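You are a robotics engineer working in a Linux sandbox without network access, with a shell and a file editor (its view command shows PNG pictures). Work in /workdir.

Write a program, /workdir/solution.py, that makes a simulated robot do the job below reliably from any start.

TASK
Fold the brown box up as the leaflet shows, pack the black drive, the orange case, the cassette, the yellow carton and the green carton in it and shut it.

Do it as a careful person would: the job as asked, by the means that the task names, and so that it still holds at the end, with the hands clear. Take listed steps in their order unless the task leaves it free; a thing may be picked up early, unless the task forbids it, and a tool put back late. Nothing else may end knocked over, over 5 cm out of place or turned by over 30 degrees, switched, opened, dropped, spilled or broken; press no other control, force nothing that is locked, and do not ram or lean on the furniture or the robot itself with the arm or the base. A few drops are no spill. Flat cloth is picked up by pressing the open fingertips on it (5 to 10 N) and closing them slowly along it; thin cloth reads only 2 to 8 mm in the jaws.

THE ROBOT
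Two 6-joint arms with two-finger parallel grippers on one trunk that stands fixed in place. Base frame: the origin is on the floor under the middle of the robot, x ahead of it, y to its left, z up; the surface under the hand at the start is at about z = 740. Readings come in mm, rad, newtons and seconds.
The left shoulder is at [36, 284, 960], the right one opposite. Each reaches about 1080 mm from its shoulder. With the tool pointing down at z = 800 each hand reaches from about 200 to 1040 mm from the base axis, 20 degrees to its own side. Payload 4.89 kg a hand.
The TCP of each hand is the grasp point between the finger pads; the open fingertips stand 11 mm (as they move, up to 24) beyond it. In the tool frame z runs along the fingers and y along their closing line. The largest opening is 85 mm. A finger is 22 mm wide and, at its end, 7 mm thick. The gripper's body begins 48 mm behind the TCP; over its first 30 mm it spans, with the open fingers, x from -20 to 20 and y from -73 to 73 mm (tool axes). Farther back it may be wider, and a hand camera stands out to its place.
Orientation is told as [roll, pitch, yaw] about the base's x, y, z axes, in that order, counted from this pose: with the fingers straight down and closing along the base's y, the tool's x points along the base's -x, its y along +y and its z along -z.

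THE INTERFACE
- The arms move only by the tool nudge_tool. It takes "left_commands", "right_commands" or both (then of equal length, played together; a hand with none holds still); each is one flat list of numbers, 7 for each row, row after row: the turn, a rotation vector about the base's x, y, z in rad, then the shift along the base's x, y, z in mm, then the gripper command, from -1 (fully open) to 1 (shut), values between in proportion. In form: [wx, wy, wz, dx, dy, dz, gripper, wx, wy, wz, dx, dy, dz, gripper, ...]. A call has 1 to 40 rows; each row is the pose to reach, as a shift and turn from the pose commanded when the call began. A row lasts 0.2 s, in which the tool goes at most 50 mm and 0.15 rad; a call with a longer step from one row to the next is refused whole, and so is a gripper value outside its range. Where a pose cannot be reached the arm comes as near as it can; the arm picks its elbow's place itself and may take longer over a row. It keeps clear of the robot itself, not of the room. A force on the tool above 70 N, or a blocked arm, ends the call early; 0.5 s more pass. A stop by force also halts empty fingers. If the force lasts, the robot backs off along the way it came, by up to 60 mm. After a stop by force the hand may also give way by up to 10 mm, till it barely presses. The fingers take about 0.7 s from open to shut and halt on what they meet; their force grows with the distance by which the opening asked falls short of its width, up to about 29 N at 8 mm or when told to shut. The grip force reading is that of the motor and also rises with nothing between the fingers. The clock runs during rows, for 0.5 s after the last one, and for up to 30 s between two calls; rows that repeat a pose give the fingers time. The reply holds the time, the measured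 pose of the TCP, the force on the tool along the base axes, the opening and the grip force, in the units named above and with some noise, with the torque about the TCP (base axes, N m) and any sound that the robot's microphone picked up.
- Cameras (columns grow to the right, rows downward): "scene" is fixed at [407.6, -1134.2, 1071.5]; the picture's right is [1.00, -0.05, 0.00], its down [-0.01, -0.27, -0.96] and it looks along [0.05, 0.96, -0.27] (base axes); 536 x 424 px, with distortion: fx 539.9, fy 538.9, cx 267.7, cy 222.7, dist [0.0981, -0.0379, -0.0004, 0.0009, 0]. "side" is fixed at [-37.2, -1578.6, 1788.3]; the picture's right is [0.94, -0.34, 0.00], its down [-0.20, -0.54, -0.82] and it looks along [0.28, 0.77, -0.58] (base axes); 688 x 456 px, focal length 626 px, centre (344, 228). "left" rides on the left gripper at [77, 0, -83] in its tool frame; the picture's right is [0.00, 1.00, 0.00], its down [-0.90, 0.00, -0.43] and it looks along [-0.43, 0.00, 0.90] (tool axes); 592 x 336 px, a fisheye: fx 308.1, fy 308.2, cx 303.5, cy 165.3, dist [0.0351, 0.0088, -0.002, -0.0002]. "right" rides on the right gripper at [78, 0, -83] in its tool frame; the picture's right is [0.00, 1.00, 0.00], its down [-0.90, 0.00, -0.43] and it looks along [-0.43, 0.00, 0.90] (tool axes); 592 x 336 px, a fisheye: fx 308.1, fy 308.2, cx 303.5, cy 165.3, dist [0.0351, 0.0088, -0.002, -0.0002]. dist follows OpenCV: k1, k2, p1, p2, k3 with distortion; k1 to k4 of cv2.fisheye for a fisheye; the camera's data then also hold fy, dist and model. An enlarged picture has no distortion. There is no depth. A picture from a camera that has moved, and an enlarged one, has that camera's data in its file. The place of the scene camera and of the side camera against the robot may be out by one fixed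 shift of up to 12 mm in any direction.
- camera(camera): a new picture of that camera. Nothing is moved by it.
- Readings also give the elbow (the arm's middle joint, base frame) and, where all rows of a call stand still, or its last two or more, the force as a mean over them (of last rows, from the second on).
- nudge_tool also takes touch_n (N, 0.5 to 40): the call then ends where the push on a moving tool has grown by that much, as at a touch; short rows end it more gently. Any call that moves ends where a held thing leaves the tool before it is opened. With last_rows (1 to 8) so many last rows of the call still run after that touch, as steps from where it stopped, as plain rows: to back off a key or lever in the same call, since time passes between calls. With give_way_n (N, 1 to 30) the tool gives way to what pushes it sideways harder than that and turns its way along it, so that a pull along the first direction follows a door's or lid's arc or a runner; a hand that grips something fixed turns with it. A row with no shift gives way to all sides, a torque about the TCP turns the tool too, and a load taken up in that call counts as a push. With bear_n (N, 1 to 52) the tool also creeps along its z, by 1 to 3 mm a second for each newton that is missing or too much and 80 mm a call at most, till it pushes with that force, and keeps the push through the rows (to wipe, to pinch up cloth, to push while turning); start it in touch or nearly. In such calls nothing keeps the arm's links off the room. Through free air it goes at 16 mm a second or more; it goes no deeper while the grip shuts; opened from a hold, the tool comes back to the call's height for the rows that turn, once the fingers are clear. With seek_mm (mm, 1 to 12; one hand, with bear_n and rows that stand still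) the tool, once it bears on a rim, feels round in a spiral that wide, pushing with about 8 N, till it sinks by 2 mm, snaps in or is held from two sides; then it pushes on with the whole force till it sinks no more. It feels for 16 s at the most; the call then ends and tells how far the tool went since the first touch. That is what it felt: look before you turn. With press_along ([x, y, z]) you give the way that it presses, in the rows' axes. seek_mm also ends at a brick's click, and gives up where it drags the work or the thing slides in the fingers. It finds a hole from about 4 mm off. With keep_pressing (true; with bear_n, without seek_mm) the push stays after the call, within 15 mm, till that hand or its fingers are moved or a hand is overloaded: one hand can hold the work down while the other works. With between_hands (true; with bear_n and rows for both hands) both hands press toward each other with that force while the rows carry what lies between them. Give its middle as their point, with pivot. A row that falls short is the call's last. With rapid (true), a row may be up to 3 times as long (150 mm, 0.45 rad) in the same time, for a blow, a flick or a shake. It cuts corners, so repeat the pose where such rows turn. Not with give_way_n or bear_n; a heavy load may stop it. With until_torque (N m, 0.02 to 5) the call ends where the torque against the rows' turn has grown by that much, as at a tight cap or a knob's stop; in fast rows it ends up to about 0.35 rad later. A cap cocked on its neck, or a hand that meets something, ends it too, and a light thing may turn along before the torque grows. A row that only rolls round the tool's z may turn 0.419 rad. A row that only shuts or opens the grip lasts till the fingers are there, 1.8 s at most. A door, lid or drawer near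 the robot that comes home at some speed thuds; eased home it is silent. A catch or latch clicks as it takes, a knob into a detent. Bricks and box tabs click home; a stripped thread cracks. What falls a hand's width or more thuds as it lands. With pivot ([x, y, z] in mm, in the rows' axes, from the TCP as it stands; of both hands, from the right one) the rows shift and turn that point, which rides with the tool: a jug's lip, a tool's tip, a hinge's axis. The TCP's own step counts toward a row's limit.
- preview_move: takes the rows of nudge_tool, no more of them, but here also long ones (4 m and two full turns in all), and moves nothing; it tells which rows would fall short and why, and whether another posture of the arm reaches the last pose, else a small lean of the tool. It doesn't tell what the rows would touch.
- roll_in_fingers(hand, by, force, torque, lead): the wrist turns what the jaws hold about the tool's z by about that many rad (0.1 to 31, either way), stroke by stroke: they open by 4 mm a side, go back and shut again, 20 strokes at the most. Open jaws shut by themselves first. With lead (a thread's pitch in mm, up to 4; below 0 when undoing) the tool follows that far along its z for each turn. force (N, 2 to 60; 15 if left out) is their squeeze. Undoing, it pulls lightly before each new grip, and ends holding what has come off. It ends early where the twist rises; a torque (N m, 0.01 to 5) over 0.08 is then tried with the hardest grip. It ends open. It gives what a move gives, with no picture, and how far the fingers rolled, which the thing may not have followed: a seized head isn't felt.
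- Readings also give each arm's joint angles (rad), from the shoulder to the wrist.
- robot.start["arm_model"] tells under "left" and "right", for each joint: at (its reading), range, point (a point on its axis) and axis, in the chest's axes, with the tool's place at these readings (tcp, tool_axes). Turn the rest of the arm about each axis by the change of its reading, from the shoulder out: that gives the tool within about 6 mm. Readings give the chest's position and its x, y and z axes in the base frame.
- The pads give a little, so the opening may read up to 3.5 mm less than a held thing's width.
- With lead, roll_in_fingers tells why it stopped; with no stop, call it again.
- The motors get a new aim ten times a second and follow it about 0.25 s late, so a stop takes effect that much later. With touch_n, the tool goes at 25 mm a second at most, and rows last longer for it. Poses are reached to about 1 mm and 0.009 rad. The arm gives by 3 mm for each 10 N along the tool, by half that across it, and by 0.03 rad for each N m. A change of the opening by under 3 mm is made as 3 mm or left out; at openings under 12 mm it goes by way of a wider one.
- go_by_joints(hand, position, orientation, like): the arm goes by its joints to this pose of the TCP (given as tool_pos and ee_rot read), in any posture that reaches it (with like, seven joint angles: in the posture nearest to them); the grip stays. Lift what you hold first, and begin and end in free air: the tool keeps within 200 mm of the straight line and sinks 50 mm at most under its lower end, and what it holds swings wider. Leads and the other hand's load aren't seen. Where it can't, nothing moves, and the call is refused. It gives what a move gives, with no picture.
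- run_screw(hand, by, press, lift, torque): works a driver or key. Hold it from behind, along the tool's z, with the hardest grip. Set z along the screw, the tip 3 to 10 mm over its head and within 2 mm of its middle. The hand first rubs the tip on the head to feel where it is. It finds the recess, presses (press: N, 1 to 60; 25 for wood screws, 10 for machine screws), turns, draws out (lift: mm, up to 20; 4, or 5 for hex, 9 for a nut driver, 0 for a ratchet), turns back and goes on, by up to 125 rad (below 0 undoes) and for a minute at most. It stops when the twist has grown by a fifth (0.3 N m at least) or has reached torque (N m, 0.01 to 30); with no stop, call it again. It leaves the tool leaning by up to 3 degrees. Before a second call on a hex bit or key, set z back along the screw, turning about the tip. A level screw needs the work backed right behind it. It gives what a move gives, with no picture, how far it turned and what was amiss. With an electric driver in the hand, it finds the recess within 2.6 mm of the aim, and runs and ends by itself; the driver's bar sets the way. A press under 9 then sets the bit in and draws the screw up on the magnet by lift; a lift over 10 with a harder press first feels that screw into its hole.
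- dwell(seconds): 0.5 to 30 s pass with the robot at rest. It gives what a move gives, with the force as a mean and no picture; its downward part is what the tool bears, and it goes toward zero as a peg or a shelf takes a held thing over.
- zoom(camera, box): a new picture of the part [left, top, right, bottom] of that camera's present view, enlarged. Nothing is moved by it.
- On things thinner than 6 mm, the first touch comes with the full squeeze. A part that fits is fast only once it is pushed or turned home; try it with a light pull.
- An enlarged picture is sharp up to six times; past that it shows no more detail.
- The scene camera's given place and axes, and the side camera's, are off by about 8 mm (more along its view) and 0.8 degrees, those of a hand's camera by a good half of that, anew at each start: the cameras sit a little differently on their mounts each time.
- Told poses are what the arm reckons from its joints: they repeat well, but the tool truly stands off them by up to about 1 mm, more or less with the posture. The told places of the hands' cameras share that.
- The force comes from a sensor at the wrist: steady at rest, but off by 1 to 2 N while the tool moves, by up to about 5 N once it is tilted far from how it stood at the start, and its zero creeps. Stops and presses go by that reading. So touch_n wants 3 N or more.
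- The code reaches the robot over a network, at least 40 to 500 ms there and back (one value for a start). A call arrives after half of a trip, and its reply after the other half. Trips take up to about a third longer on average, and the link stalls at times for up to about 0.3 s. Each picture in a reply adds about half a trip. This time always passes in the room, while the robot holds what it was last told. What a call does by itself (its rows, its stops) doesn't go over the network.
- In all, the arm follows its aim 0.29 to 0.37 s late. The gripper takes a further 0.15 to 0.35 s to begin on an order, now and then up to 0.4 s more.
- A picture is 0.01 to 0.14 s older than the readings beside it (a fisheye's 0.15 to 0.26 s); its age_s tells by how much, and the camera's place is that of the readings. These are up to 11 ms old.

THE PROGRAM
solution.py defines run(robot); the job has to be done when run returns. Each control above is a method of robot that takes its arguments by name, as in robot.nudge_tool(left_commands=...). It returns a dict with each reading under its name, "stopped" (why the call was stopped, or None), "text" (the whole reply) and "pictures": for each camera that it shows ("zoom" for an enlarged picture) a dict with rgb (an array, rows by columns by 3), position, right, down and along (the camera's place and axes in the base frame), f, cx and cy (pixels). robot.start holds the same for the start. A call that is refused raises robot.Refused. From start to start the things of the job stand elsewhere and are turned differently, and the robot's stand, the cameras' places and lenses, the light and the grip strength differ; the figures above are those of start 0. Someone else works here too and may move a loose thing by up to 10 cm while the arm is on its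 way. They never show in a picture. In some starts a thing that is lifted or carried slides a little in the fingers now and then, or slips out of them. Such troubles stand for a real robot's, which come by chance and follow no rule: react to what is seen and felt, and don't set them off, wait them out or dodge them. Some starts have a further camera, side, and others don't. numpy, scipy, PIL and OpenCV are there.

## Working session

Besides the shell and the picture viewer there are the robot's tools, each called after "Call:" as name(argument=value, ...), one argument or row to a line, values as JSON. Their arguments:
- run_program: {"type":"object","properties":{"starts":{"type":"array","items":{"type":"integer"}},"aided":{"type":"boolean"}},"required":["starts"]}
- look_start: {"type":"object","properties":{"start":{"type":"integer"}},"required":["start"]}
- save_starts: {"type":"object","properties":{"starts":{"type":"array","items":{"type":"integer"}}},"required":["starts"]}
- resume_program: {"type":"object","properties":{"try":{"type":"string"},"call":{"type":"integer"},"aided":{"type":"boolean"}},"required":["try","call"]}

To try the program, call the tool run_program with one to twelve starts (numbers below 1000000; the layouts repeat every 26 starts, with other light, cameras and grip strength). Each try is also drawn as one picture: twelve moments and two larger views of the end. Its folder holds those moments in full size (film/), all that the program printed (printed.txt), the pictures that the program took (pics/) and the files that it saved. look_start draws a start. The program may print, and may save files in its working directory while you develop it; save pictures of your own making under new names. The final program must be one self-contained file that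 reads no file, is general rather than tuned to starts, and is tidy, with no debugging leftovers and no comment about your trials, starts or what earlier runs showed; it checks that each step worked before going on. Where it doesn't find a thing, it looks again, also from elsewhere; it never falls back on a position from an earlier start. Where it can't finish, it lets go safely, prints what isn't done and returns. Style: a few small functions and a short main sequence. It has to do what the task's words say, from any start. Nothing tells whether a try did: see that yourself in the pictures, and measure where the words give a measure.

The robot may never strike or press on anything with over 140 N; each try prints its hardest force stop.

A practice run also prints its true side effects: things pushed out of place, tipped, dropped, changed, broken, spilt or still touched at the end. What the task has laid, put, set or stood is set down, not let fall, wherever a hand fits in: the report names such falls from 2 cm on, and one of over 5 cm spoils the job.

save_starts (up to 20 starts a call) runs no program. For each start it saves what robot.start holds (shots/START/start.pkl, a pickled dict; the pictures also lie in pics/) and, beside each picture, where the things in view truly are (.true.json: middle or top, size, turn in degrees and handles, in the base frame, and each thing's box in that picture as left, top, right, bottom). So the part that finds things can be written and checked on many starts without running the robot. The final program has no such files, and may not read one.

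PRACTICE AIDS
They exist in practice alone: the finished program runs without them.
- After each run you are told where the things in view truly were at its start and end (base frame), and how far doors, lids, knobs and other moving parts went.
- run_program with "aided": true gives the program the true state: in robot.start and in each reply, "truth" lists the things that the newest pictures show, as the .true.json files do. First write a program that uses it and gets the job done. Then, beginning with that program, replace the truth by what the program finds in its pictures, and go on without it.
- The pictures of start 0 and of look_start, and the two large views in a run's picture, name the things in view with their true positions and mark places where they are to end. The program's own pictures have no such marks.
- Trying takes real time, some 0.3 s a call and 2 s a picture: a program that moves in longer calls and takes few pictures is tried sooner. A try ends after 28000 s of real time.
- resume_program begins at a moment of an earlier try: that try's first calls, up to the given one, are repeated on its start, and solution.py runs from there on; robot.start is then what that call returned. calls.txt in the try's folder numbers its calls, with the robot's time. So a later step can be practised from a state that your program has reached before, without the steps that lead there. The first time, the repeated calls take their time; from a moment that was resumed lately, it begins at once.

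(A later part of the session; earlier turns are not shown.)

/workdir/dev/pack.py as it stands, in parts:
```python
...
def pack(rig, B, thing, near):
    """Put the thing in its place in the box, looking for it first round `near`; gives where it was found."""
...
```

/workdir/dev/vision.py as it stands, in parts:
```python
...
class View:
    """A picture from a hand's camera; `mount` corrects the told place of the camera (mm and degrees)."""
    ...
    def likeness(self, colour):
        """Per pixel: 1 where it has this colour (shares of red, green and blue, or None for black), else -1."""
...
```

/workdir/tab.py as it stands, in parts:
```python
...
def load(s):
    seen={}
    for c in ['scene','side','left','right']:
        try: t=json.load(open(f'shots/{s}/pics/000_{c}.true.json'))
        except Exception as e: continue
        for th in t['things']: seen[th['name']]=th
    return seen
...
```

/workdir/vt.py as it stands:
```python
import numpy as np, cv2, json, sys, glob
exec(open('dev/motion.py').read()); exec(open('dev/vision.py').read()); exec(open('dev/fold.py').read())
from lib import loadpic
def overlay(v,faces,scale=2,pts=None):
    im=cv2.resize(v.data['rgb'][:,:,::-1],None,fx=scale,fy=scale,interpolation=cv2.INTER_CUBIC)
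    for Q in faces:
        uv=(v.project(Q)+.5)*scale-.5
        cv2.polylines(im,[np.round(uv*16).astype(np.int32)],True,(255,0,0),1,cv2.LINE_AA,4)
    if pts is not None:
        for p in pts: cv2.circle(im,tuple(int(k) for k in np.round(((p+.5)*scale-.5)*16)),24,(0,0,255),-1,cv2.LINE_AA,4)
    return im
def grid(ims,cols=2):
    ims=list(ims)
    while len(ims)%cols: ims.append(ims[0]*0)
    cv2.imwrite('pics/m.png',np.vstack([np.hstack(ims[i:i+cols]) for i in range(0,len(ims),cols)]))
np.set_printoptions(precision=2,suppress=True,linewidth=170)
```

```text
truly, at the start (base frame, mm): brown box middle [517.0, -314.0, 741.0], turned 146.0 degrees; black drive middle [379.0, 166.0, 752.0], turned 15.0 degrees; brown box inside top [516.0, -316.0, 743.0], turned 146.0 degrees; orange case middle [457.0, 195.0, 752.0], turned 7.0 degrees; cassette middle [484.0, 47.0, 752.0], turned 14.0 degrees; yellow carton middle [402.0, 30.0, 757.0], turned 8.0 degrees; green carton middle [450.0, 118.0, 757.0], turned 104.0 degrees; box leaflet middle [825.0, -438.0, 873.0], turned -109.0 degrees; brown box left side middle [619.0, -382.0, 741.0], turned to 0.0 degrees (shut 90.0, open 0.0); brown box left front ear middle [681.0, -288.0, 741.0], turned to -0.0 degrees (shut 90.0, open 0.0); brown box left back ear middle [557.0, -475.0, 741.0], turned to 0.0 degrees (shut 90.0, open 0.0); brown box front wall middle [579.0, -221.0, 741.0], turned to -0.0 degrees (shut 90.0, open 0.0); green audio lead middle [661.0, 224.0, 746.0]; brown box wall top middle [595.0, -196.0, 741.0], turned to -0.0 degrees (shut 90.0, open 0.0); red audio lead middle [661.0, 268.0, 746.0]; blue audio lead middle [661.0, 312.0, 746.0]
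truly, at the end (base frame, mm): brown box middle [464.0, -258.0, 741.0], turned 151.0 degrees; black drive middle [379.0, 166.0, 752.0], turned 15.0 degrees; brown box inside top [463.0, -259.0, 743.0], turned 151.0 degrees; orange case middle [457.0, 195.0, 752.0], turned 7.0 degrees; cassette middle [484.0, 47.0, 752.0], turned 14.0 degrees; yellow carton middle [402.0, 30.0, 757.0], turned 8.0 degrees; green carton middle [450.0, 118.0, 757.0], turned 104.0 degrees; rushes tray middle [432.0, 108.0, 745.0], turned 12.0 degrees; brown box lid flap middle [306.0, -538.0, 741.0], turned to 0.0 degrees (shut 90.0, open 0.0); brown box lid middle [356.0, -449.0, 742.0], turned to -0.0 degrees (shut 90.0, open 0.0); brown box left lid wing middle [452.0, -507.0, 742.0], turned to 0.2 degrees (shut 90.0, open 0.0); red audio lead middle [661.0, 268.0, 746.0]; green audio lead middle [661.0, 224.0, 746.0]; blue audio lead middle [661.0, 312.0, 746.0]; yellow audio lead middle [661.0, 356.0, 746.0]; brown box right lid wing middle [257.0, -397.0, 742.0], turned to 0.1 degrees (shut 90.0, open 0.0)
truly, parts that move: brown box left side turns from 90 (shut) to 0 (open) degrees: 0 at the start, 0 to 0 on the way, 0 at the end; brown box left front ear turns from 90 (shut) to 0 (open) degrees: -0 at the start, -0 to -0 on the way, 0 at the end; brown box left back ear turns from 90 (shut) to 0 (open) degrees: 0 at the start, 0 to 0.1 on the way, 0.1 at the end; brown box front wall turns from 90 (shut) to 0 (open) degrees: -0 at the start, -0 to -0 on the way, 0 at the end; brown box wall top turns from 90 (shut) to 0 (open) degrees: -0 at the start, -0 to 0.1 on the way, 0.1 at the end; brown box back wall turns from 90 (shut) to 0 (open) degrees: -0 at the start, -0 to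 -0 on the way, 0 at the end; brown box inner wall turns from 90 (shut) to 0 (open) degrees: -0 at the start, -0 to -0 on the way, 0 at the end; brown box left lid wing turns from 90 (shut) to 0 (open) degrees: 0 at the start, 0 to 0.2 on the way, 0.2 at the end
Traceback (most recent call last):
  File "solution.py", line 918, in run
    near = pack(rig, B, thing, near)
  File "solution.py", line 811, in pack
    at = find(rig, thing, near)
  File "solution.py", line 771, in find
    raise Unfinished(f'the {thing.name} is not to be seen')
<run_path>.Unfinished: the black drive is not to be seen

start 8: the program crashed; ended at 156 s after 82 calls; force stops 0; side effects: none; picture: runs/028_start8/film.png
truly, at the start (base frame, mm): brown box middle [605.0, -164.0, 741.0], turned -171.0 degrees; black drive middle [598.0, 232.0, 752.0], turned -88.0 degrees; brown box inside top [605.0, -165.0, 743.0], turned -171.0 degrees; orange case middle [609.0, 150.0, 752.0], turned -96.0 degrees; cassette middle [459.0, 157.0, 752.0], turned -89.0 degrees; yellow carton middle [460.0, 240.0, 757.0], turned -95.0 degrees; green carton middle [535.0, 173.0, 757.0], turned 1.0 degrees; brown box front wall middle [588.0, -53.0, 741.0], turned to -0.0 degrees (shut 90.0, open 0.0); brown box wall top middle [584.0, -24.0, 741.0], turned to -0.0 degrees (shut 90.0, open 0.0); brown box right front ear middle [467.0, -71.0, 741.0], turned to -0.0 degrees (shut 90.0, open 0.0); brown box inner wall middle [579.0, 4.0, 741.0], turned to -0.0 degrees (shut 90.0, open 0.0); red audio lead middle [711.0, 368.0, 746.0]; blue audio lead middle [711.0, 412.0, 746.0]; brown box right side middle [484.0, -182.0, 741.0], turned to 0.0 degrees (shut 90.0, open 0.0); green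 audio lead middle [711.0, 324.0, 746.0]; audio lead tray middle [750.0, 388.0, 745.0], turned -90.0 degrees
truly, at the end (base frame, mm): brown box middle [600.0, -162.0, 741.0], turned -171.0 degrees; black drive middle [554.0, -157.0, 751.0], turned -81.0 degrees; brown box inside top [601.0, -164.0, 743.0], turned -171.0 degrees; orange case middle [572.0, -213.0, 751.0], turned -171.0 degrees; cassette middle [644.0, -157.0, 751.0], turned -81.0 degrees; yellow carton middle [460.0, 240.0, 757.0], turned -95.0 degrees; green carton middle [535.0, 173.0, 757.0], turned 1.0 degrees; brown box back wall middle [618.0, -273.0, 741.0], turned to 0.0 degrees (shut 90.0, open 0.0); brown box left side middle [721.0, -143.0, 742.0], turned to 0.0 degrees (shut 90.0, open 0.0); brown box left back ear middle [738.0, -253.0, 742.0], turned to 0.0 degrees (shut 90.0, open 0.0); brown box front wall middle [583.0, -51.0, 742.0], turned to 0.1 degrees (shut 90.0, open 0.0); brown box right side middle [480.0, -181.0, 742.0], turned to 0.0 degrees (shut 90.0, open 0.0); brown box right back ear middle [497.0, -291.0, 742.0], turned to 0.0 degrees (shut 90.0, open 0.0); brown box left front ear middle [703.0, -32.0, 742.0], turned to 0.0 degrees (shut 90.0, open 0.0); brown box lid middle [634.0, -379.0, 741.0], turned to -0.0 degrees (shut 90.0, open 0.0); brown box wall top middle [578.0, -22.0, 742.0], turned to 0.0 degrees (shut 90.0, open 0.0)
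truly, parts that move: brown box front wall turns from 90 (shut) to 0 (open) degrees: -0 at the start, -0 to 0.1 on the way, 0.1 at the end; brown box wall top turns from 90 (shut) to 0 (open) degrees: -0 at the start, -0 to -0 on the way, 0 at the end; brown box right front ear turns from 90 (shut) to 0 (open) degrees: -0 at the start, -0 to -0 on the way, 0 at the end; brown box inner wall turns from 90 (shut) to 0 (open) degrees: -0 at the start, -0 to -0 on the way, 0 at the end; brown box right side turns from 90 (shut) to 0 (open) degrees: 0 at the start, 0 to 0 on the way, 0 at the end; brown box left front ear turns from 90 (shut) to 0 (open) degrees: -0 at the start, -0 to -0 on the way, 0 at the end; brown box left side turns from 90 (shut) to 0 (open) degrees: 0 at the start, 0 to 0 on the way, 0 at the end; brown box back wall turns from 90 (shut) to 0 (open) degrees: -0 at the start, -0 to -0 on the way, 0 at the end
Traceback (most recent call last):
  File "solution.py", line 918, in run
    near = pack(rig, B, thing, near)
  File "solution.py", line 811, in pack
    at = find(rig, thing, near)
  File "solution.py", line 768, in find
    at = spot_thing(look(rig, 'left', vec(max(x, 400), y, TABLE + 340), Y, 10), thing)
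                    ~~~~^^^^^^^^^^^^^^^^^^^^^^^^^^^^^^^^^^^^^^^^^^^^^^^^^^^^^^
  File "solution.py", line 281, in look
    rig.travel(h, Pose(place - R @ vec(77, 0, -83), R, 0), rest=2)
    ~~~~~~~~~~^^^^^^^^^^^^^^^^^^^^^^^^^^^^^^^^^^^^^^^^^^^^^^^^^^^^
  File "solution.py", line 147, in travel
    self.move(h, self.aim[h].above(TABLE + clear), goal.above(TABLE + clear), goal, *path, **options)
    ~~~~~~~~~^^^^^^^^^^^^^^^^^^^^^^^^^^^^^^^^^^^^^^^^^^^^^^^^^^^^^^^^^^^^^^^^^^^^^^^^^^^^^^^^^^^^^^^^
  File "solution.py", line 865, in _new_move
    return _move(self, h, *a, **k)
  File "solution.py", line 143, in move
    raise Snag('out of reach')
<run_path>.Snag: out of reach

start 10: the program ran to its end; ended at 244 s after 112 calls; force stops 0; side effects: none; picture: runs/028_start10/film.png
truly, at the start (base frame, mm): brown box middle [408.0, -195.0, 741.0], turned 170.0 degrees; black drive middle [399.0, 69.0, 752.0], turned 101.0 degrees; brown box inside top [408.0, -197.0, 743.0], turned 170.0 degrees; orange case middle [375.0, 148.0, 752.0], turned 93.0 degrees; cassette middle [524.0, 166.0, 752.0], turned 100.0 degrees; yellow carton middle [536.0, 84.0, 757.0], turned 94.0 degrees; green carton middle [451.0, 137.0, 757.0], turned -170.0 degrees; green audio lead middle [561.0, 274.0, 746.0]; green audio plug middle [641.0, 260.0, 751.0], turned 90.0 degrees; red audio plug middle [641.0, 304.0, 751.0], turned 90.0 degrees; red audio lead middle [561.0, 318.0, 746.0]; audio lead tray middle [600.0, 338.0, 745.0], turned -90.0 degrees; green audio plug middle [691.0, 284.0, 751.0], turned 90.0 degrees; blue audio plug middle [641.0, 348.0, 751.0], turned 90.0 degrees; blue audio lead middle [561.0, 362.0, 746.0]; red audio plug middle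 [691.0, 328.0, 751.0], turned 90.0 degrees
truly, at the end (base frame, mm): brown box middle [411.0, -204.0, 741.0], turned 170.0 degrees; black drive middle [370.0, -184.0, 751.0], turned 80.0 degrees; brown box inside top [411.0, -206.0, 743.0], turned 170.0 degrees; orange case middle [369.0, -242.0, 751.0], turned -10.0 degrees; cassette middle [454.0, -214.0, 751.0], turned 80.0 degrees; yellow carton middle [438.0, -261.0, 756.0], turned 80.0 degrees; green carton middle [456.0, -160.0, 756.0], turned 80.0 degrees; brown box left side middle [532.0, -226.0, 742.0], turned to 0.0 degrees (shut 90.0, open 0.0); brown box back wall middle [392.0, -315.0, 742.0], turned to 0.0 degrees (shut 90.0, open 0.0); brown box front wall middle [431.0, -94.0, 742.0], turned to 0.0 degrees (shut 90.0, open 0.0); brown box left back ear middle [512.0, -336.0, 742.0], turned to 0.0 degrees (shut 90.0, open 0.0); brown box left front ear middle [551.0, -115.0, 742.0], turned to 0.0 degrees (shut 90.0, open 0.0); brown box wall top middle [436.0, -65.0, 742.0], turned to 0.1 degrees (shut 90.0, open 0.0); brown box right side middle [291.0, -183.0, 742.0], turned to 0.0 degrees (shut 90.0, open 0.0); brown box inner wall middle [441.0, -37.0, 742.0], turned to 0.0 degrees (shut 90.0, open 0.0); brown box right back ear middle [272.0, -293.0, 742.0], turned to 0.0 degrees (shut 90.0, open 0.0)
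truly, parts that move: brown box left front ear turns from 90 (shut) to 0 (open) degrees: -0 at the start, -0 to -0 on the way, 0 at the end; brown box left side turns from 90 (shut) to 0 (open) degrees: -0 at the start, -0 to -0 on the way, 0 at the end; brown box front wall turns from 90 (shut) to 0 (open) degrees: -0 at the start, -0 to -0 on the way, 0 at the end; brown box wall top turns from 90 (shut) to 0 (open) degrees: 0 at the start, 0 to 0.1 on the way, 0.1 at the end; brown box inner wall turns from 90 (shut) to 0 (open) degrees: 0 at the start, 0 to 0 on the way, 0 at the end; brown box left back ear turns from 90 (shut) to 0 (open) degrees: 0 at the start, 0 to 0 on the way, 0 at the end; brown box back wall turns from 90 (shut) to 0 (open) degrees: 0 at the start, 0 to 0 on the way, 0 at the end; brown box right side turns from 90 (shut) to 0 (open) degrees: -0 at the start, -0 to -0 on the way, 0 at the end

start 16: the program crashed; ended at 55 s after 32 calls; force stops 0; side effects: none; picture: runs/028_start16/film.png
truly, at the start (base frame, mm): brown box middle [411.0, -184.0, 741.0], turned -168.0 degrees; black drive middle [296.0, 279.0, 752.0], turned -9.0 degrees; brown box inside top [411.0, -185.0, 743.0], turned -168.0 degrees; orange case middle [379.0, 274.0, 752.0], turned -17.0 degrees; cassette middle [344.0, 128.0, 752.0], turned -10.0 degrees; yellow carton middle [263.0, 145.0, 757.0], turned -16.0 degrees; green carton middle [342.0, 206.0, 757.0], turned 80.0 degrees; yellow audio lead middle [561.0, 406.0, 746.0]; yellow audio plug middle [641.0, 392.0, 751.0], turned 90.0 degrees; yellow audio plug middle [691.0, 416.0, 751.0], turned 90.0 degrees; blue audio lead middle [561.0, 362.0, 746.0]; blue audio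 plug middle [641.0, 348.0, 751.0], turned 90.0 degrees; blue audio plug middle [691.0, 372.0, 751.0], turned 90.0 degrees; audio lead tray middle [600.0, 338.0, 745.0], turned -90.0 degrees; red audio lead middle [561.0, 318.0, 746.0]; red audio plug middle [641.0, 304.0, 751.0], turned 90.0 degrees
truly, at the end (base frame, mm): brown box middle [411.0, -184.0, 741.0], turned -168.0 degrees; black drive middle [296.0, 279.0, 752.0], turned -9.0 degrees; brown box inside top [411.0, -185.0, 743.0], turned -168.0 degrees; orange case middle [379.0, 274.0, 752.0], turned -17.0 degrees; cassette middle [344.0, 128.0, 752.0], turned -10.0 degrees; yellow carton middle [263.0, 145.0, 757.0], turned -16.0 degrees; green carton middle [342.0, 206.0, 757.0], turned 80.0 degrees; rushes tray middle [321.0, 205.0, 745.0], turned -12.0 degrees; green audio lead middle [561.0, 274.0, 746.0]; red audio lead middle [561.0, 318.0, 746.0]; blue audio lead middle [561.0, 362.0, 746.0]; brown box lid flap middle [476.0, -499.0, 741.0], turned to 0.0 degrees (shut 90.0, open 0.0); audio lead tray middle [600.0, 338.0, 745.0], turned -90.0 degrees; yellow audio lead middle [561.0, 406.0, 746.0]; green audio plug middle [641.0, 260.0, 751.0], turned 90.0 degrees; brown box lid middle [455.0, -398.0, 741.0], turned to 0.0 degrees (shut 90.0, open 0.0)
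truly, parts that move: brown box left side turns from 90 (shut) to 0 (open) degrees: 0 at the start, 0 to 0 on the way, 0 at the end; brown box left back ear turns from 90 (shut) to 0 (open) degrees: 0 at the start, 0 to 0 on the way, 0 at the end; brown box left front ear turns from 90 (shut) to 0 (open) degrees: -0 at the start, -0 to -0 on the way, -0 at the end; brown box back wall turns from 90 (shut) to 0 (open) degrees: -0 at the start, -0 to -0 on the way, -0 at the end; brown box left lid wing turns from 90 (shut) to 0 (open) degrees: 0 at the start, 0 to 0 on the way, 0 at the end; brown box right side turns from 90 (shut) to 0 (open) degrees: 0 at the start, 0 to 0 on the way, 0 at the end; brown box front wall turns from 90 (shut) to 0 (open) degrees: -0 at the start, -0 to -0 on the way, -0 at the end; brown box right back ear turns from 90 (shut) to 0 (open) degrees: 0 at the start, 0 to 0 on the way, 0 at the end
Traceback (most recent call last):
  File "solution.py", line 918, in run
    near = pack(rig, B, thing, near)
  File "solution.py", line 811, in pack
    at = find(rig, thing, near)
  File "solution.py", line 771, in find
    raise Unfinished(f'the {thing.name} is not to be seen')
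<run_path>.Unfinished: the black drive is not to be seen

start 17: the program crashed; ended at 65 s after 32 calls; force stops 0; side effects: none; picture: runs/028_start17/film.png
truly, at the start (base frame, mm): brown box middle [441.0, -282.0, 741.0], turned -161.0 degrees; black drive middle [425.0, 4.0, 752.0], turned -179.0 degrees; brown box inside top [441.0, -283.0, 743.0], turned -161.0 degrees; orange case middle [342.0, -5.0, 752.0], turned 173.0 degrees; cassette middle [352.0, 145.0, 752.0], turned 180.0 degrees; yellow carton middle [435.0, 142.0, 757.0], turned 174.0 degrees; green carton middle [367.0, 69.0, 757.0], turned -90.0 degrees; box leaflet middle [767.0, -479.0, 873.0], turned -91.0 degrees; green audio lead middle [611.0, 175.0, 746.0]; red audio lead middle [611.0, 219.0, 746.0]; green audio plug middle [691.0, 160.0, 751.0], turned 90.0 degrees; red audio plug middle [691.0, 204.0, 751.0], turned 90.0 degrees; brown box left lid wing middle [618.0, -457.0, 741.0], turned to 0.0 degrees (shut 90.0, open 0.0); audio lead tray middle [650.0, 238.0, 745.0], turned -90.0 degrees; blue audio lead middle [611.0, 263.0, 746.0]; blue audio plug middle [691.0, 248.0, 751.0], turned 90.0 degrees
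truly, at the end (base frame, mm): brown box middle [441.0, -282.0, 741.0], turned -161.0 degrees; black drive middle [425.0, 4.0, 752.0], turned -179.0 degrees; brown box inside top [441.0, -283.0, 743.0], turned -161.0 degrees; orange case middle [342.0, -5.0, 752.0], turned 173.0 degrees; cassette middle [352.0, 145.0, 752.0], turned 180.0 degrees; yellow carton middle [435.0, 142.0, 757.0], turned 174.0 degrees; green carton middle [367.0, 69.0, 757.0], turned -90.0 degrees; rushes tray middle [387.0, 74.0, 745.0], turned 178.0 degrees; brown box lid flap middle [544.0, -586.0, 741.0], turned to 0.0 degrees (shut 90.0, open 0.0); blue audio lead middle [611.0, 263.0, 746.0]; red audio lead middle [611.0, 219.0, 746.0]; yellow audio lead middle [611.0, 307.0, 746.0]; green audio lead middle [611.0, 175.0, 746.0]; brown box lid middle [511.0, -489.0, 741.0], turned to 0.0 degrees (shut 90.0, open 0.0); box leaflet middle [767.0, -479.0, 873.0], turned -91.0 degrees; audio lead tray middle [650.0, 238.0, 745.0], turned -90.0 degrees
truly, parts that move: brown box left lid wing turns from 90 (shut) to 0 (open) degrees: 0 at the start, 0 to 0 on the way, 0 at the end; brown box left back ear turns from 90 (shut) to 0 (open) degrees: 0 at the start, 0 to 0 on the way, 0 at the end; brown box lid turns from 90 (shut) to 0 (open) degrees: 0 at the start, 0 to 0 on the way, 0 at the end; brown box back wall turns from 90 (shut) to 0 (open) degrees: -0 at the start, -0 to -0 on the way, -0 at the end; brown box lid flap turns from 90 (shut) to 0 (open) degrees: 0 at the start, 0 to 0 on the way, 0 at the end; brown box left side turns from 90 (shut) to 0 (open) degrees: 0 at the start, 0 to 0 on the way, 0 at the end; brown box left front ear turns from 90 (shut) to 0 (open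) degrees: -0 at the start, -0 to -0 on the way, -0 at the end; brown box right side turns from 90 (shut) to 0 (open) degrees: 0 at the start, 0 to 0 on the way, 0 at the end
Traceback (most recent call last):
  File "solution.py", line 918, in run
    near = pack(rig, B, thing, near)
  File "solution.py", line 811, in pack
    at = find(rig, thing, near)
  File "solution.py", line 771, in find
    raise Unfinished(f'the {thing.name} is not to be seen')
<run_path>.Unfinished: the black drive is not to be seen

start 19: the program ran to its end; ended at 212 s after 115 calls; force stops 0; side effects: none; picture: runs/028_start19/film.png
truly, at the start (base frame, mm): brown box middle [391.0, -257.0, 741.0], turned 172.0 degrees; black drive middle [453.0, 126.0, 752.0], turned -89.0 degrees; brown box inside top [391.0, -259.0, 743.0], turned 172.0 degrees; orange case middle [462.0, 44.0, 752.0], turned -97.0 degrees; cassette middle [313.0, 52.0, 752.0], turned -90.0 degrees; yellow carton middle [315.0, 135.0, 757.0], turned -96.0 degrees; green carton middle [389.0, 68.0, 757.0], turned 0.0 degrees; box leaflet middle [664.0, -414.0, 873.0], turned -100.0 degrees; green audio lead middle [561.0, 224.0, 746.0]; green audio plug middle [641.0, 210.0, 751.0], turned 90.0 degrees; red audio lead middle [561.0, 268.0, 746.0]; red audio plug middle [641.0, 254.0, 751.0], turned 90.0 degrees; green audio plug middle [691.0, 234.0, 751.0], turned 90.0 degrees; rushes tray middle [384.0, 88.0, 745.0], turned -92.0 degrees; audio lead tray middle [600.0, 288.0, 745.0], turned -90.0 degrees; blue audio lead middle [561.0, 312.0, 746.0]
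truly, at the end (base frame, mm): brown box middle [413.0, -234.0, 741.0], turned 172.0 degrees; black drive middle [370.0, -215.0, 751.0], turned -98.0 degrees; brown box inside top [412.0, -236.0, 743.0], turned 172.0 degrees; orange case middle [371.0, -275.0, 751.0], turned 172.0 degrees; cassette middle [456.0, -243.0, 751.0], turned -98.0 degrees; yellow carton middle [441.0, -290.0, 756.0], turned -98.0 degrees; green carton middle [455.0, -189.0, 756.0], turned -98.0 degrees; brown box left side middle [533.0, -252.0, 742.0], turned to 0.0 degrees (shut 90.0, open 0.0); brown box back wall middle [396.0, -345.0, 741.0], turned to -0.0 degrees (shut 90.0, open 0.0); brown box front wall middle [429.0, -123.0, 742.0], turned to 0.0 degrees (shut 90.0, open 0.0); brown box left back ear middle [517.0, -363.0, 742.0], turned to 0.0 degrees (shut 90.0, open 0.0); brown box left front ear middle [550.0, -141.0, 742.0], turned to 0.0 degrees (shut 90.0, open 0.0); brown box wall top middle [433.0, -95.0, 742.0], turned to 0.1 degrees (shut 90.0, open 0.0); brown box right side middle [292.0, -216.0, 742.0], turned to 0.2 degrees (shut 90.0, open 0.0); brown box inner wall middle [437.0, -66.0, 742.0], turned to 0.0 degrees (shut 90.0, open 0.0); box leaflet middle [664.0, -414.0, 873.0], turned -100.0 degrees
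truly, parts that move: brown box left side turns from 90 (shut) to 0 (open) degrees: 0 at the start, 0 to 0 on the way, 0 at the end; brown box left front ear turns from 90 (shut) to 0 (open) degrees: -0 at the start, -0 to -0 on the way, 0 at the end; brown box left back ear turns from 90 (shut) to 0 (open) degrees: 0 at the start, 0 to 0 on the way, 0 at the end; brown box back wall turns from 90 (shut) to 0 (open) degrees: -0 at the start, -0 to -0 on the way, -0 at the end; brown box front wall turns from 90 (shut) to 0 (open) degrees: -0 at the start, -0 to -0 on the way, 0 at the end; brown box right side turns from 90 (shut) to 0 (open) degrees: 0 at the start, 0 to 0.2 on the way, 0.2 at the end; brown box right back ear turns from 90 (shut) to 0 (open) degrees: 0 at the start, 0 to 0.1 on the way, 0.1 at the end; brown box wall top turns from 90 (shut) to 0 (open) degrees: -0 at the start, -0 to 0.1 on the way, 0.1 at the end

start 22: the program crashed; ended at 51 s after 32 calls; force stops 0; side effects: none; picture: runs/028_start22/film.png
truly, at the start (base frame, mm): brown box middle [419.0, -161.0, 741.0], turned 164.0 degrees; black drive middle [387.0, 135.0, 752.0], turned -175.0 degrees; brown box inside top [418.0, -163.0, 743.0], turned 164.0 degrees; orange case middle [305.0, 120.0, 752.0], turned 177.0 degrees; cassette middle [304.0, 270.0, 752.0], turned -176.0 degrees; yellow carton middle [387.0, 273.0, 757.0], turned 178.0 degrees; green carton middle [325.0, 194.0, 757.0], turned -86.0 degrees; yellow audio lead middle [561.0, 356.0, 746.0]; blue audio lead middle [561.0, 312.0, 746.0]; red audio lead middle [561.0, 268.0, 746.0]; yellow audio plug middle [641.0, 342.0, 751.0], turned 90.0 degrees; audio lead tray middle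 [600.0, 288.0, 745.0], turned -90.0 degrees; blue audio plug middle [641.0, 298.0, 751.0], turned 90.0 degrees; brown box left front ear middle [568.0, -88.0, 741.0], turned to -0.0 degrees (shut 90.0, open 0.0); green audio lead middle [561.0, 224.0, 746.0]; red audio plug middle [641.0, 254.0, 751.0], turned 90.0 degrees
truly, at the end (base frame, mm): brown box middle [419.0, -161.0, 741.0], turned 164.0 degrees; black drive middle [387.0, 135.0, 752.0], turned -175.0 degrees; brown box inside top [418.0, -163.0, 743.0], turned 164.0 degrees; orange case middle [305.0, 120.0, 752.0], turned 177.0 degrees; cassette middle [304.0, 270.0, 752.0], turned -176.0 degrees; yellow carton middle [387.0, 273.0, 757.0], turned 178.0 degrees; green carton middle [325.0, 194.0, 757.0], turned -86.0 degrees; rushes tray middle [344.0, 201.0, 745.0], turned -178.0 degrees; red audio lead middle [561.0, 268.0, 746.0]; green audio lead middle [561.0, 224.0, 746.0]; blue audio lead middle [561.0, 312.0, 746.0]; yellow audio lead middle [561.0, 356.0, 746.0]; audio lead tray middle [600.0, 288.0, 745.0], turned -90.0 degrees; brown box lid flap middle [328.0, -470.0, 741.0], turned to 0.0 degrees (shut 90.0, open 0.0); red audio plug middle [641.0, 254.0, 751.0], turned 90.0 degrees; brown box lid middle [357.0, -372.0, 741.0], turned to 0.0 degrees (shut 90.0, open 0.0)
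truly, parts that move: brown box left front ear turns from 90 (shut) to 0 (open) degrees: -0 at the start, -0 to -0 on the way, -0 at the end; brown box front wall turns from 90 (shut) to 0 (open) degrees: -0 at the start, -0 to -0 on the way, -0 at the end; brown box wall top turns from 90 (shut) to 0 (open) degrees: -0 at the start, -0 to -0 on the way, -0 at the end; brown box inner wall turns from 90 (shut) to 0 (open) degrees: -0 at the start, -0 to -0 on the way, -0 at the end; brown box left side turns from 90 (shut) to 0 (open) degrees: 0 at the start, 0 to 0 on the way, 0 at the end; brown box left back ear turns from 90 (shut) to 0 (open) degrees: 0 at the start, 0 to 0 on the way, 0 at the end; brown box back wall turns from 90 (shut) to 0 (open) degrees: -0 at the start, -0 to -0 on the way, -0 at the end; brown box right side turns from 90 (shut) to 0 (open) degrees: 0 at the start, 0 to 0 on the way, 0 at the end
Traceback (most recent call last):
  File "solution.py", line 918, in run
    near = pack(rig, B, thing, near)
  File "solution.py", line 811, in pack
    at = find(rig, thing, near)
  File "solution.py", line 771, in find
    raise Unfinished(f'the {thing.name} is not to be seen')
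<run_path>.Unfinished: the black drive is not to be seen

start 24: the program crashed; ended at 51 s after 32 calls; force stops 0; side effects: none; picture: runs/028_start24/film.png
truly, at the start (base frame, mm): brown box middle [403.0, -224.0, 741.0], turned 155.0 degrees; black drive middle [362.0, 155.0, 752.0], turned -162.0 degrees; brown box inside top [402.0, -225.0, 743.0], turned 155.0 degrees; orange case middle [286.0, 123.0, 752.0], turned -170.0 degrees; cassette middle [252.0, 269.0, 752.0], turned -163.0 degrees; yellow carton middle [332.0, 290.0, 757.0], turned -169.0 degrees; green carton middle [289.0, 200.0, 757.0], turned -73.0 degrees; box leaflet middle [747.0, -372.0, 873.0], turned -90.0 degrees; red audio plug middle [641.0, 304.0, 751.0], turned 90.0 degrees; blue audio plug middle [641.0, 348.0, 751.0], turned 90.0 degrees; green audio plug middle [641.0, 260.0, 751.0], turned 90.0 degrees; red audio plug middle [691.0, 328.0, 751.0], turned 90.0 degrees; green audio plug middle [691.0, 284.0, 751.0], turned 90.0 degrees; audio lead tray middle [600.0, 338.0, 745.0], turned -90.0 degrees; red audio lead middle [561.0, 318.0, 746.0]; yellow audio plug middle [641.0, 392.0, 751.0], turned 90.0 degrees
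truly, at the end (base frame, mm): brown box middle [403.0, -224.0, 741.0], turned 155.0 degrees; black drive middle [362.0, 155.0, 752.0], turned -162.0 degrees; brown box inside top [402.0, -225.0, 743.0], turned 155.0 degrees; orange case middle [286.0, 123.0, 752.0], turned -170.0 degrees; cassette middle [252.0, 269.0, 752.0], turned -163.0 degrees; yellow carton middle [332.0, 290.0, 757.0], turned -169.0 degrees; green carton middle [289.0, 200.0, 757.0], turned -73.0 degrees; rushes tray middle [306.0, 211.0, 745.0], turned -165.0 degrees; green audio lead middle [561.0, 274.0, 746.0]; red audio lead middle [561.0, 318.0, 746.0]; blue audio lead middle [561.0, 362.0, 746.0]; brown box lid flap middle [267.0, -515.0, 741.0], turned to 0.0 degrees (shut 90.0, open 0.0); audio lead tray middle [600.0, 338.0, 745.0], turned -90.0 degrees; yellow audio lead middle [561.0, 406.0, 746.0]; brown box lid middle [310.0, -422.0, 741.0], turned to 0.0 degrees (shut 90.0, open 0.0); green audio plug middle [641.0, 260.0, 751.0], turned 90.0 degrees
truly, parts that move: brown box left side turns from 90 (shut) to 0 (open) degrees: 0 at the start, 0 to 0 on the way, 0 at the end; brown box left front ear turns from 90 (shut) to 0 (open) degrees: -0 at the start, -0 to -0 on the way, -0 at the end; brown box back wall turns from 90 (shut) to 0 (open) degrees: -0 at the start, -0 to -0 on the way, -0 at the end; brown box left back ear turns from 90 (shut) to 0 (open) degrees: 0 at the start, 0 to 0 on the way, 0 at the end; brown box right side turns from 90 (shut) to 0 (open) degrees: 0 at the start, 0 to 0 on the way, 0 at the end; brown box front wall turns from 90 (shut) to 0 (open) degrees: -0 at the start, -0 to -0 on the way, -0 at the end; brown box right back ear turns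 from 90 (shut) to 0 (open) degrees: 0 at the start, 0 to 0 on the way, 0 at the end; brown box wall top turns from 90 (shut) to 0 (open) degrees: -0 at the start, -0 to -0 on the way, -0 at the end
Traceback (most recent call last):
  File "solution.py", line 918, in run
    near = pack(rig, B, thing, near)
  File "solution.py", line 811, in pack
    at = find(rig, thing, near)
  File "solution.py", line 771, in find
    raise Unfinished(f'the {thing.name} is not to be seen')
<run_path>.Unfinished: the black drive is not to be seen

start 25: the program crashed; ended at 113 s after 64 calls; force stops 0; side effects: none; picture: runs/028_start25/film.png
truly, at the start (base frame, mm): brown box middle [588.0, -209.0, 741.0], turned -162.0 degrees; black drive middle [604.0, 184.0, 752.0], turned -83.0 degrees; brown box inside top [589.0, -211.0, 743.0], turned -162.0 degrees; orange case middle [621.0, 103.0, 752.0], turned -91.0 degrees; cassette middle [471.0, 97.0, 752.0], turned -84.0 degrees; yellow carton middle [466.0, 180.0, 757.0], turned -90.0 degrees; green carton middle [546.0, 120.0, 757.0], turned 6.0 degrees; green audio lead middle [711.0, 275.0, 746.0]; brown box back wall middle [622.0, -316.0, 741.0], turned to -0.0 degrees (shut 90.0, open 0.0); rushes tray middle [539.0, 139.0, 745.0], turned -86.0 degrees; red audio lead middle [711.0, 319.0, 746.0]; brown box left back ear middle [738.0, -279.0, 741.0], turned to 0.0 degrees (shut 90.0, open 0.0); blue audio lead middle [711.0, 363.0, 746.0]; brown box lid middle [655.0, -418.0, 741.0], turned to 0.0 degrees (shut 90.0, open 0.0); green audio plug middle [791.0, 260.0, 751.0], turned 90.0 degrees; audio lead tray middle [750.0, 338.0, 745.0], turned -90.0 degrees
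truly, at the end (base frame, mm): brown box middle [588.0, -209.0, 741.0], turned -162.0 degrees; black drive middle [542.0, -211.0, 751.0], turned -72.0 degrees; brown box inside top [589.0, -211.0, 743.0], turned -162.0 degrees; orange case middle [568.0, -265.0, 751.0], turned -162.0 degrees; cassette middle [471.0, 97.0, 752.0], turned -84.0 degrees; yellow carton middle [466.0, 180.0, 757.0], turned -90.0 degrees; green carton middle [546.0, 120.0, 757.0], turned 6.0 degrees; brown box back wall middle [622.0, -316.0, 741.0], turned to 0.0 degrees (shut 90.0, open 0.0); brown box right back ear middle [506.0, -353.0, 741.0], turned to 0.0 degrees (shut 90.0, open 0.0); brown box right side middle [472.0, -246.0, 741.0], turned to 0.0 degrees (shut 90.0, open 0.0); brown box lid middle [655.0, -418.0, 741.0], turned to -0.0 degrees (shut 90.0, open 0.0); brown box right lid wing middle [549.0, -455.0, 741.0], turned to 0.0 degrees (shut 90.0, open 0.0); brown box left back ear middle [738.0, -279.0, 741.0], turned to 0.0 degrees (shut 90.0, open 0.0); brown box left side middle [705.0, -172.0, 741.0], turned to 0.0 degrees (shut 90.0, open 0.0); brown box front wall middle [554.0, -102.0, 741.0], turned to 0.0 degrees (shut 90.0, open 0.0); brown box right front ear middle [438.0, -139.0, 741.0], turned to 0.0 degrees (shut 90.0, open 0.0)
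truly, parts that move: brown box back wall turns from 90 (shut) to 0 (open) degrees: -0 at the start, -0 to -0 on the way, 0 at the end; brown box left back ear turns from 90 (shut) to 0 (open) degrees: 0 at the start, 0 to 0 on the way, 0 at the end; brown box lid turns from 90 (shut) to 0 (open) degrees: 0 at the start, 0 to 0 on the way, -0 at the end; brown box left side turns from 90 (shut) to 0 (open) degrees: 0 at the start, 0 to 0 on the way, 0 at the end; brown box left lid wing turns from 90 (shut) to 0 (open) degrees: 0 at the start, 0 to 0 on the way, 0 at the end; brown box right back ear turns from 90 (shut) to 0 (open) degrees: 0 at the start, 0 to 0 on the way, 0 at the end; brown box right side turns from 90 (shut) to 0 (open) degrees: 0 at the start, 0 to 0 on the way, 0 at the end; brown box right front ear turns from 90 (shut) to 0 (open) degrees: -0 at the start, -0 to -0 on the way, 0 at the end
Traceback (most recent call last):
  File "solution.py", line 918, in run
    near = pack(rig, B, thing, near)
  File "solution.py", line 811, in pack
    at = find(rig, thing, near)
  File "solution.py", line 768, in find
    at = spot_thing(look(rig, 'left', vec(max(x, 400), y, TABLE + 340), Y, 10), thing)
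                    ~~~~^^^^^^^^^^^^^^^^^^^^^^^^^^^^^^^^^^^^^^^^^^^^^^^^^^^^^^
  File "solution.py", line 281, in look
    rig.travel(h, Pose(place - R @ vec(77, 0, -83), R, 0), rest=2)
    ~~~~~~~~~~^^^^^^^^^^^^^^^^^^^^^^^^^^^^^^^^^^^^^^^^^^^^^^^^^^^^
  File "solution.py", line 147, in travel
    self.move(h, self.aim[h].above(TABLE + clear), goal.above(TABLE + clear), goal, *path, **options)
    ~~~~~~~~~^^^^^^^^^^^^^^^^^^^^^^^^^^^^^^^^^^^^^^^^^^^^^^^^^^^^^^^^^^^^^^^^^^^^^^^^^^^^^^^^^^^^^^^^
  File "solution.py", line 865, in _new_move
    return _move(self, h, *a, **k)
  File "solution.py", line 143, in move
    raise Snag('out of reach')
<run_path>.Snag: out of reach
```

```bash
cd /workdir && for s in 0 2 4 16 25; do echo == $s; grep -h "SPOT\|HEARD\|STOP\|PLACE" runs/028_start$s/log.txt | sed 's/left hand out of reach, approached as far as the arm can: row [0-9]* //' | cut -c1-150 | awk '/HEARD/{n++; if(n>2) next} {print}' | head -12; done; for s in 0 2 4 6 8 10 16 17 19 22 24 25; do grep -m1 "SEE" runs/028_start$s/log.txt | cut -c1-80; done
```

```text
== 0
  PLACE [ 409.6 -281.8] -23 -> [ 421.6 -263.8] -23 room [ 8.5 21.4] strain [array([0., 0., 0.]), array([8.3])]
  PLACE [ 420.  -269.1] -23 -> [ 423.  -263.1] -23 room [ 9.2 20.6] strain [array([0., 0., 0.]), array([6.2])]
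  PLACE [ 421.1 -266. ] -23 -> [ 421.1 -263. ] -23 room [ 7.8 20.9] strain [array([0., 0., 0.]), array([7.7])]
  SPOT#36 black drive 0.76 0.54 NOT FOUND true [498.0, 90.0, 752.0]
  SPOT#38 black drive 0.71 0.72 err [-0.4  1.9] 0.0 z-0.4
  SPOT#40 black drive 0.80 0.74 err [-0.9  0.7] -0.1 z-0.5
    STOP stopped in row 13 (left hand): the force on the tool changed by as much as was asked; the commanded pose now lies on the row's line, as far a
  SPOT#50 black drive 0.91 1.00 err [-0.3  1.2] -0.1 z0.6
  SPOT#52 orange case 0.89 0.91 err [-0.5  1.7] 0.2 z-0.5
  SPOT#54 orange case 0.86 0.70 err [-0.4  1.1] 0.1 z-0.8
    HEARD (row 5: joint 3 at its end (1 is at the shoulder); short by 14.0 mm and 0.052 rad)
    HEARD (row 1: joint 3 at its end (1 is at the shoulder); short by 13.0 mm and 0.052 rad)
== 2
  PLACE [ 421.1 -126.1] -20 -> [ 415.1 -126.1] -20 room [17.4 28.6] strain [array([0., 0., 0.]), array([0.])]
  PLACE [ 417.  -125.9] -20 -> [ 417.  -125.9] -20 room [15.2 28.3] strain [array([0., 0., 0.]), array([0.])]
  SPOT#29 black drive 0.74 0.71 err [0.  0.2] 0.5 z-0.5
  SPOT#31 black drive 0.77 0.58 NOT FOUND true [448.0, 240.0, 752.0]
  SPOT#35 black drive 0.84 0.83 err [0.  0.3] 0.0 z-0.3
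  SPOT#37 black drive 0.77 0.60 NOT FOUND true [448.0, 240.0, 752.0]
  SPOT#41 black drive 0.82 0.72 err [-0.   0.4] -0.4 z-0.4
  SPOT#43 black drive 0.76 0.56 NOT FOUND true [448.0, 240.0, 752.0]
  SPOT#47 black drive 0.85 0.77 err [-0.   0.5] -0.4 z-0.4
  SPOT#49 black drive 0.78 0.63 NOT FOUND true [448.0, 240.0, 752.0]
  SPOT#53 black drive 0.82 0.63 NOT FOUND true [448.0, 240.0, 752.0]
  SPOT#55 black drive 0.83 0.60 NOT FOUND true [448.0, 240.0, 752.0]
== 4
  PLACE [ 349.2 -161. ] 10 -> [ 391.2 -158. ] 10 room [20.1 26.9] strain [array([0.3, 0. , 0. ]), array([0.1])]
    STOP stopped in row 3 (left hand): the held thing left the tool; the commanded pose is now the measured one
  PLACE [ 385.5 -158. ] 8 -> [ 388.5 -158. ] 8 room [17.7 24.9] strain [array([0., 0., 0.]), array([0.5])]
  SPOT#29 black drive 0.76 0.55 NOT FOUND true [366.0, 150.0, 752.0]
  SPOT#31 black drive 0.72 0.46 NOT FOUND true [366.0, 150.0, 752.0]
  SPOT#33 black drive 0.55 0.45 NOT FOUND true [366.0, 150.0, 752.0]
  SPOT#35 black drive 0.37 0.40 NOT FOUND true [366.0, 150.0, 752.0]
  SPOT#37 black drive 0.38 0.38 NOT FOUND true [366.0, 150.0, 752.0]
  SPOT#39 black drive 0.46 0.50 NOT FOUND true [366.0, 150.0, 752.0]
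== 16
  PLACE [ 410.3 -183.4] 12 -> [ 413.3 -183.4] 12 room [20.1 26.4] strain [array([0., 0., 0.]), array([0.2])]
  SPOT#22 black drive 0.41 0.40 NOT FOUND true [296.0, 279.0, 752.0]
  SPOT#24 black drive 0.57 0.55 NOT FOUND true [296.0, 279.0, 752.0]
  SPOT#26 black drive 0.43 0.18 NOT FOUND true [296.0, 279.0, 752.0]
  SPOT#28 black drive 0.39 0.36 NOT FOUND true [296.0, 279.0, 752.0]
  SPOT#30 black drive 0.39 0.31 NOT FOUND true [296.0, 279.0, 752.0]
  SPOT#32 black drive 0.67 0.50 NOT FOUND true [296.0, 279.0, 752.0]
== 25
  PLACE [ 587.4 -210.1] 18 -> [ 587.4 -210.1] 18 room [28.3 49.6] strain [array([0., 0., 0.]), array([0.])]
  SPOT#22 black drive 0.73 0.76 err [-2.1 -0.6] 0.0 z-0.5
  SPOT#24 black drive 0.81 0.82 err [-1.8 -1.1] 0.0 z-0.4
    HEARD (row 14: joint 3 at its end (1 is at the shoulder); short by 5.0 mm and 0.07 rad)
    HEARD (row 1: joint 3 at its end (1 is at the shoulder); short by 4.0 mm and 0.052 rad)
  SPOT#40 black drive 0.94 1.00 err [-2.1 -1.4] 0.3 z0.5
  SPOT#42 orange case 0.81 0.76 err [-0.6 -0.8] 0.6 z-0.5
  SPOT#44 orange case 0.88 0.83 err [-1. -1.] 0.3 z-0.7
  SEE#20  at [ 409.6 -281.8] -22.7 err [-0.4  0.1  0.3] 
  SEE#20  at [ 421.1 -126.1] -20.5 err [ 0.1 -0.  -0.5] 
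  SEE#20  at [ 349.2 -161. ] 9.9 err [ 0.2 -0.  -0.1] 
  SEE#26  at [ 517.8 -314. ] -33.6 err [0.6 0.5 0.4] 
  SEE#20  at [ 605.1 -164.5] 8.8 err [ 0.  -0.5 -0.2] 
  SEE#20  at [ 409.  -195.2] -10.0 err [ 1. -0. -0.] 
  SEE#20  at [ 410.3 -183.4] 11.7 err [-0.5  0.7 -0.3] 
  SEE#20  at [ 441.5 -281.1] 18.6 err [ 0.8  0.7 -0.4] 
  SEE#20  at [ 391.5 -257.5] -7.3 err [ 0.6 -0.4  0.7] 
  SEE#20  at [ 419.4 -161. ] -16.5 err [ 0.3  0.1 -0.5] 
  SEE#20  at [ 403.7 -224.8] -24.8 err [ 0.9 -0.4  0.2] 
  SEE#20  at [ 587.4 -210.1] 18.0 err [-0.9 -0.9 -0. ] 
```

```bash
cd /workdir && cat >> vt.py <<'E'
import pickle
exec(open('dev/pack.py').read())
def loadview(f):
    d,m,tr=pickle.load(open(f,'rb')); d['rgb']=cv2.imdecode(d['rgb'],1); v=View(d,m); v.truth={t['name']:t for t in tr}; return v
E
python3 - <<'E'
exec(open('vt.py').read())
ims=[]
for s,k in ((4,0),(16,0),(22,0),(2,1)):
    f=sorted(glob.glob(f'runs/028_start{s}/view*_bla.pkl'))[k]; v=loadview(f)
    L=v.likeness(None); ims+=[overlay(v,[],1),cv2.cvtColor(np.uint8((L+1)*127),8)]
grid(ims,2)
E
```

```text
(no output)
```

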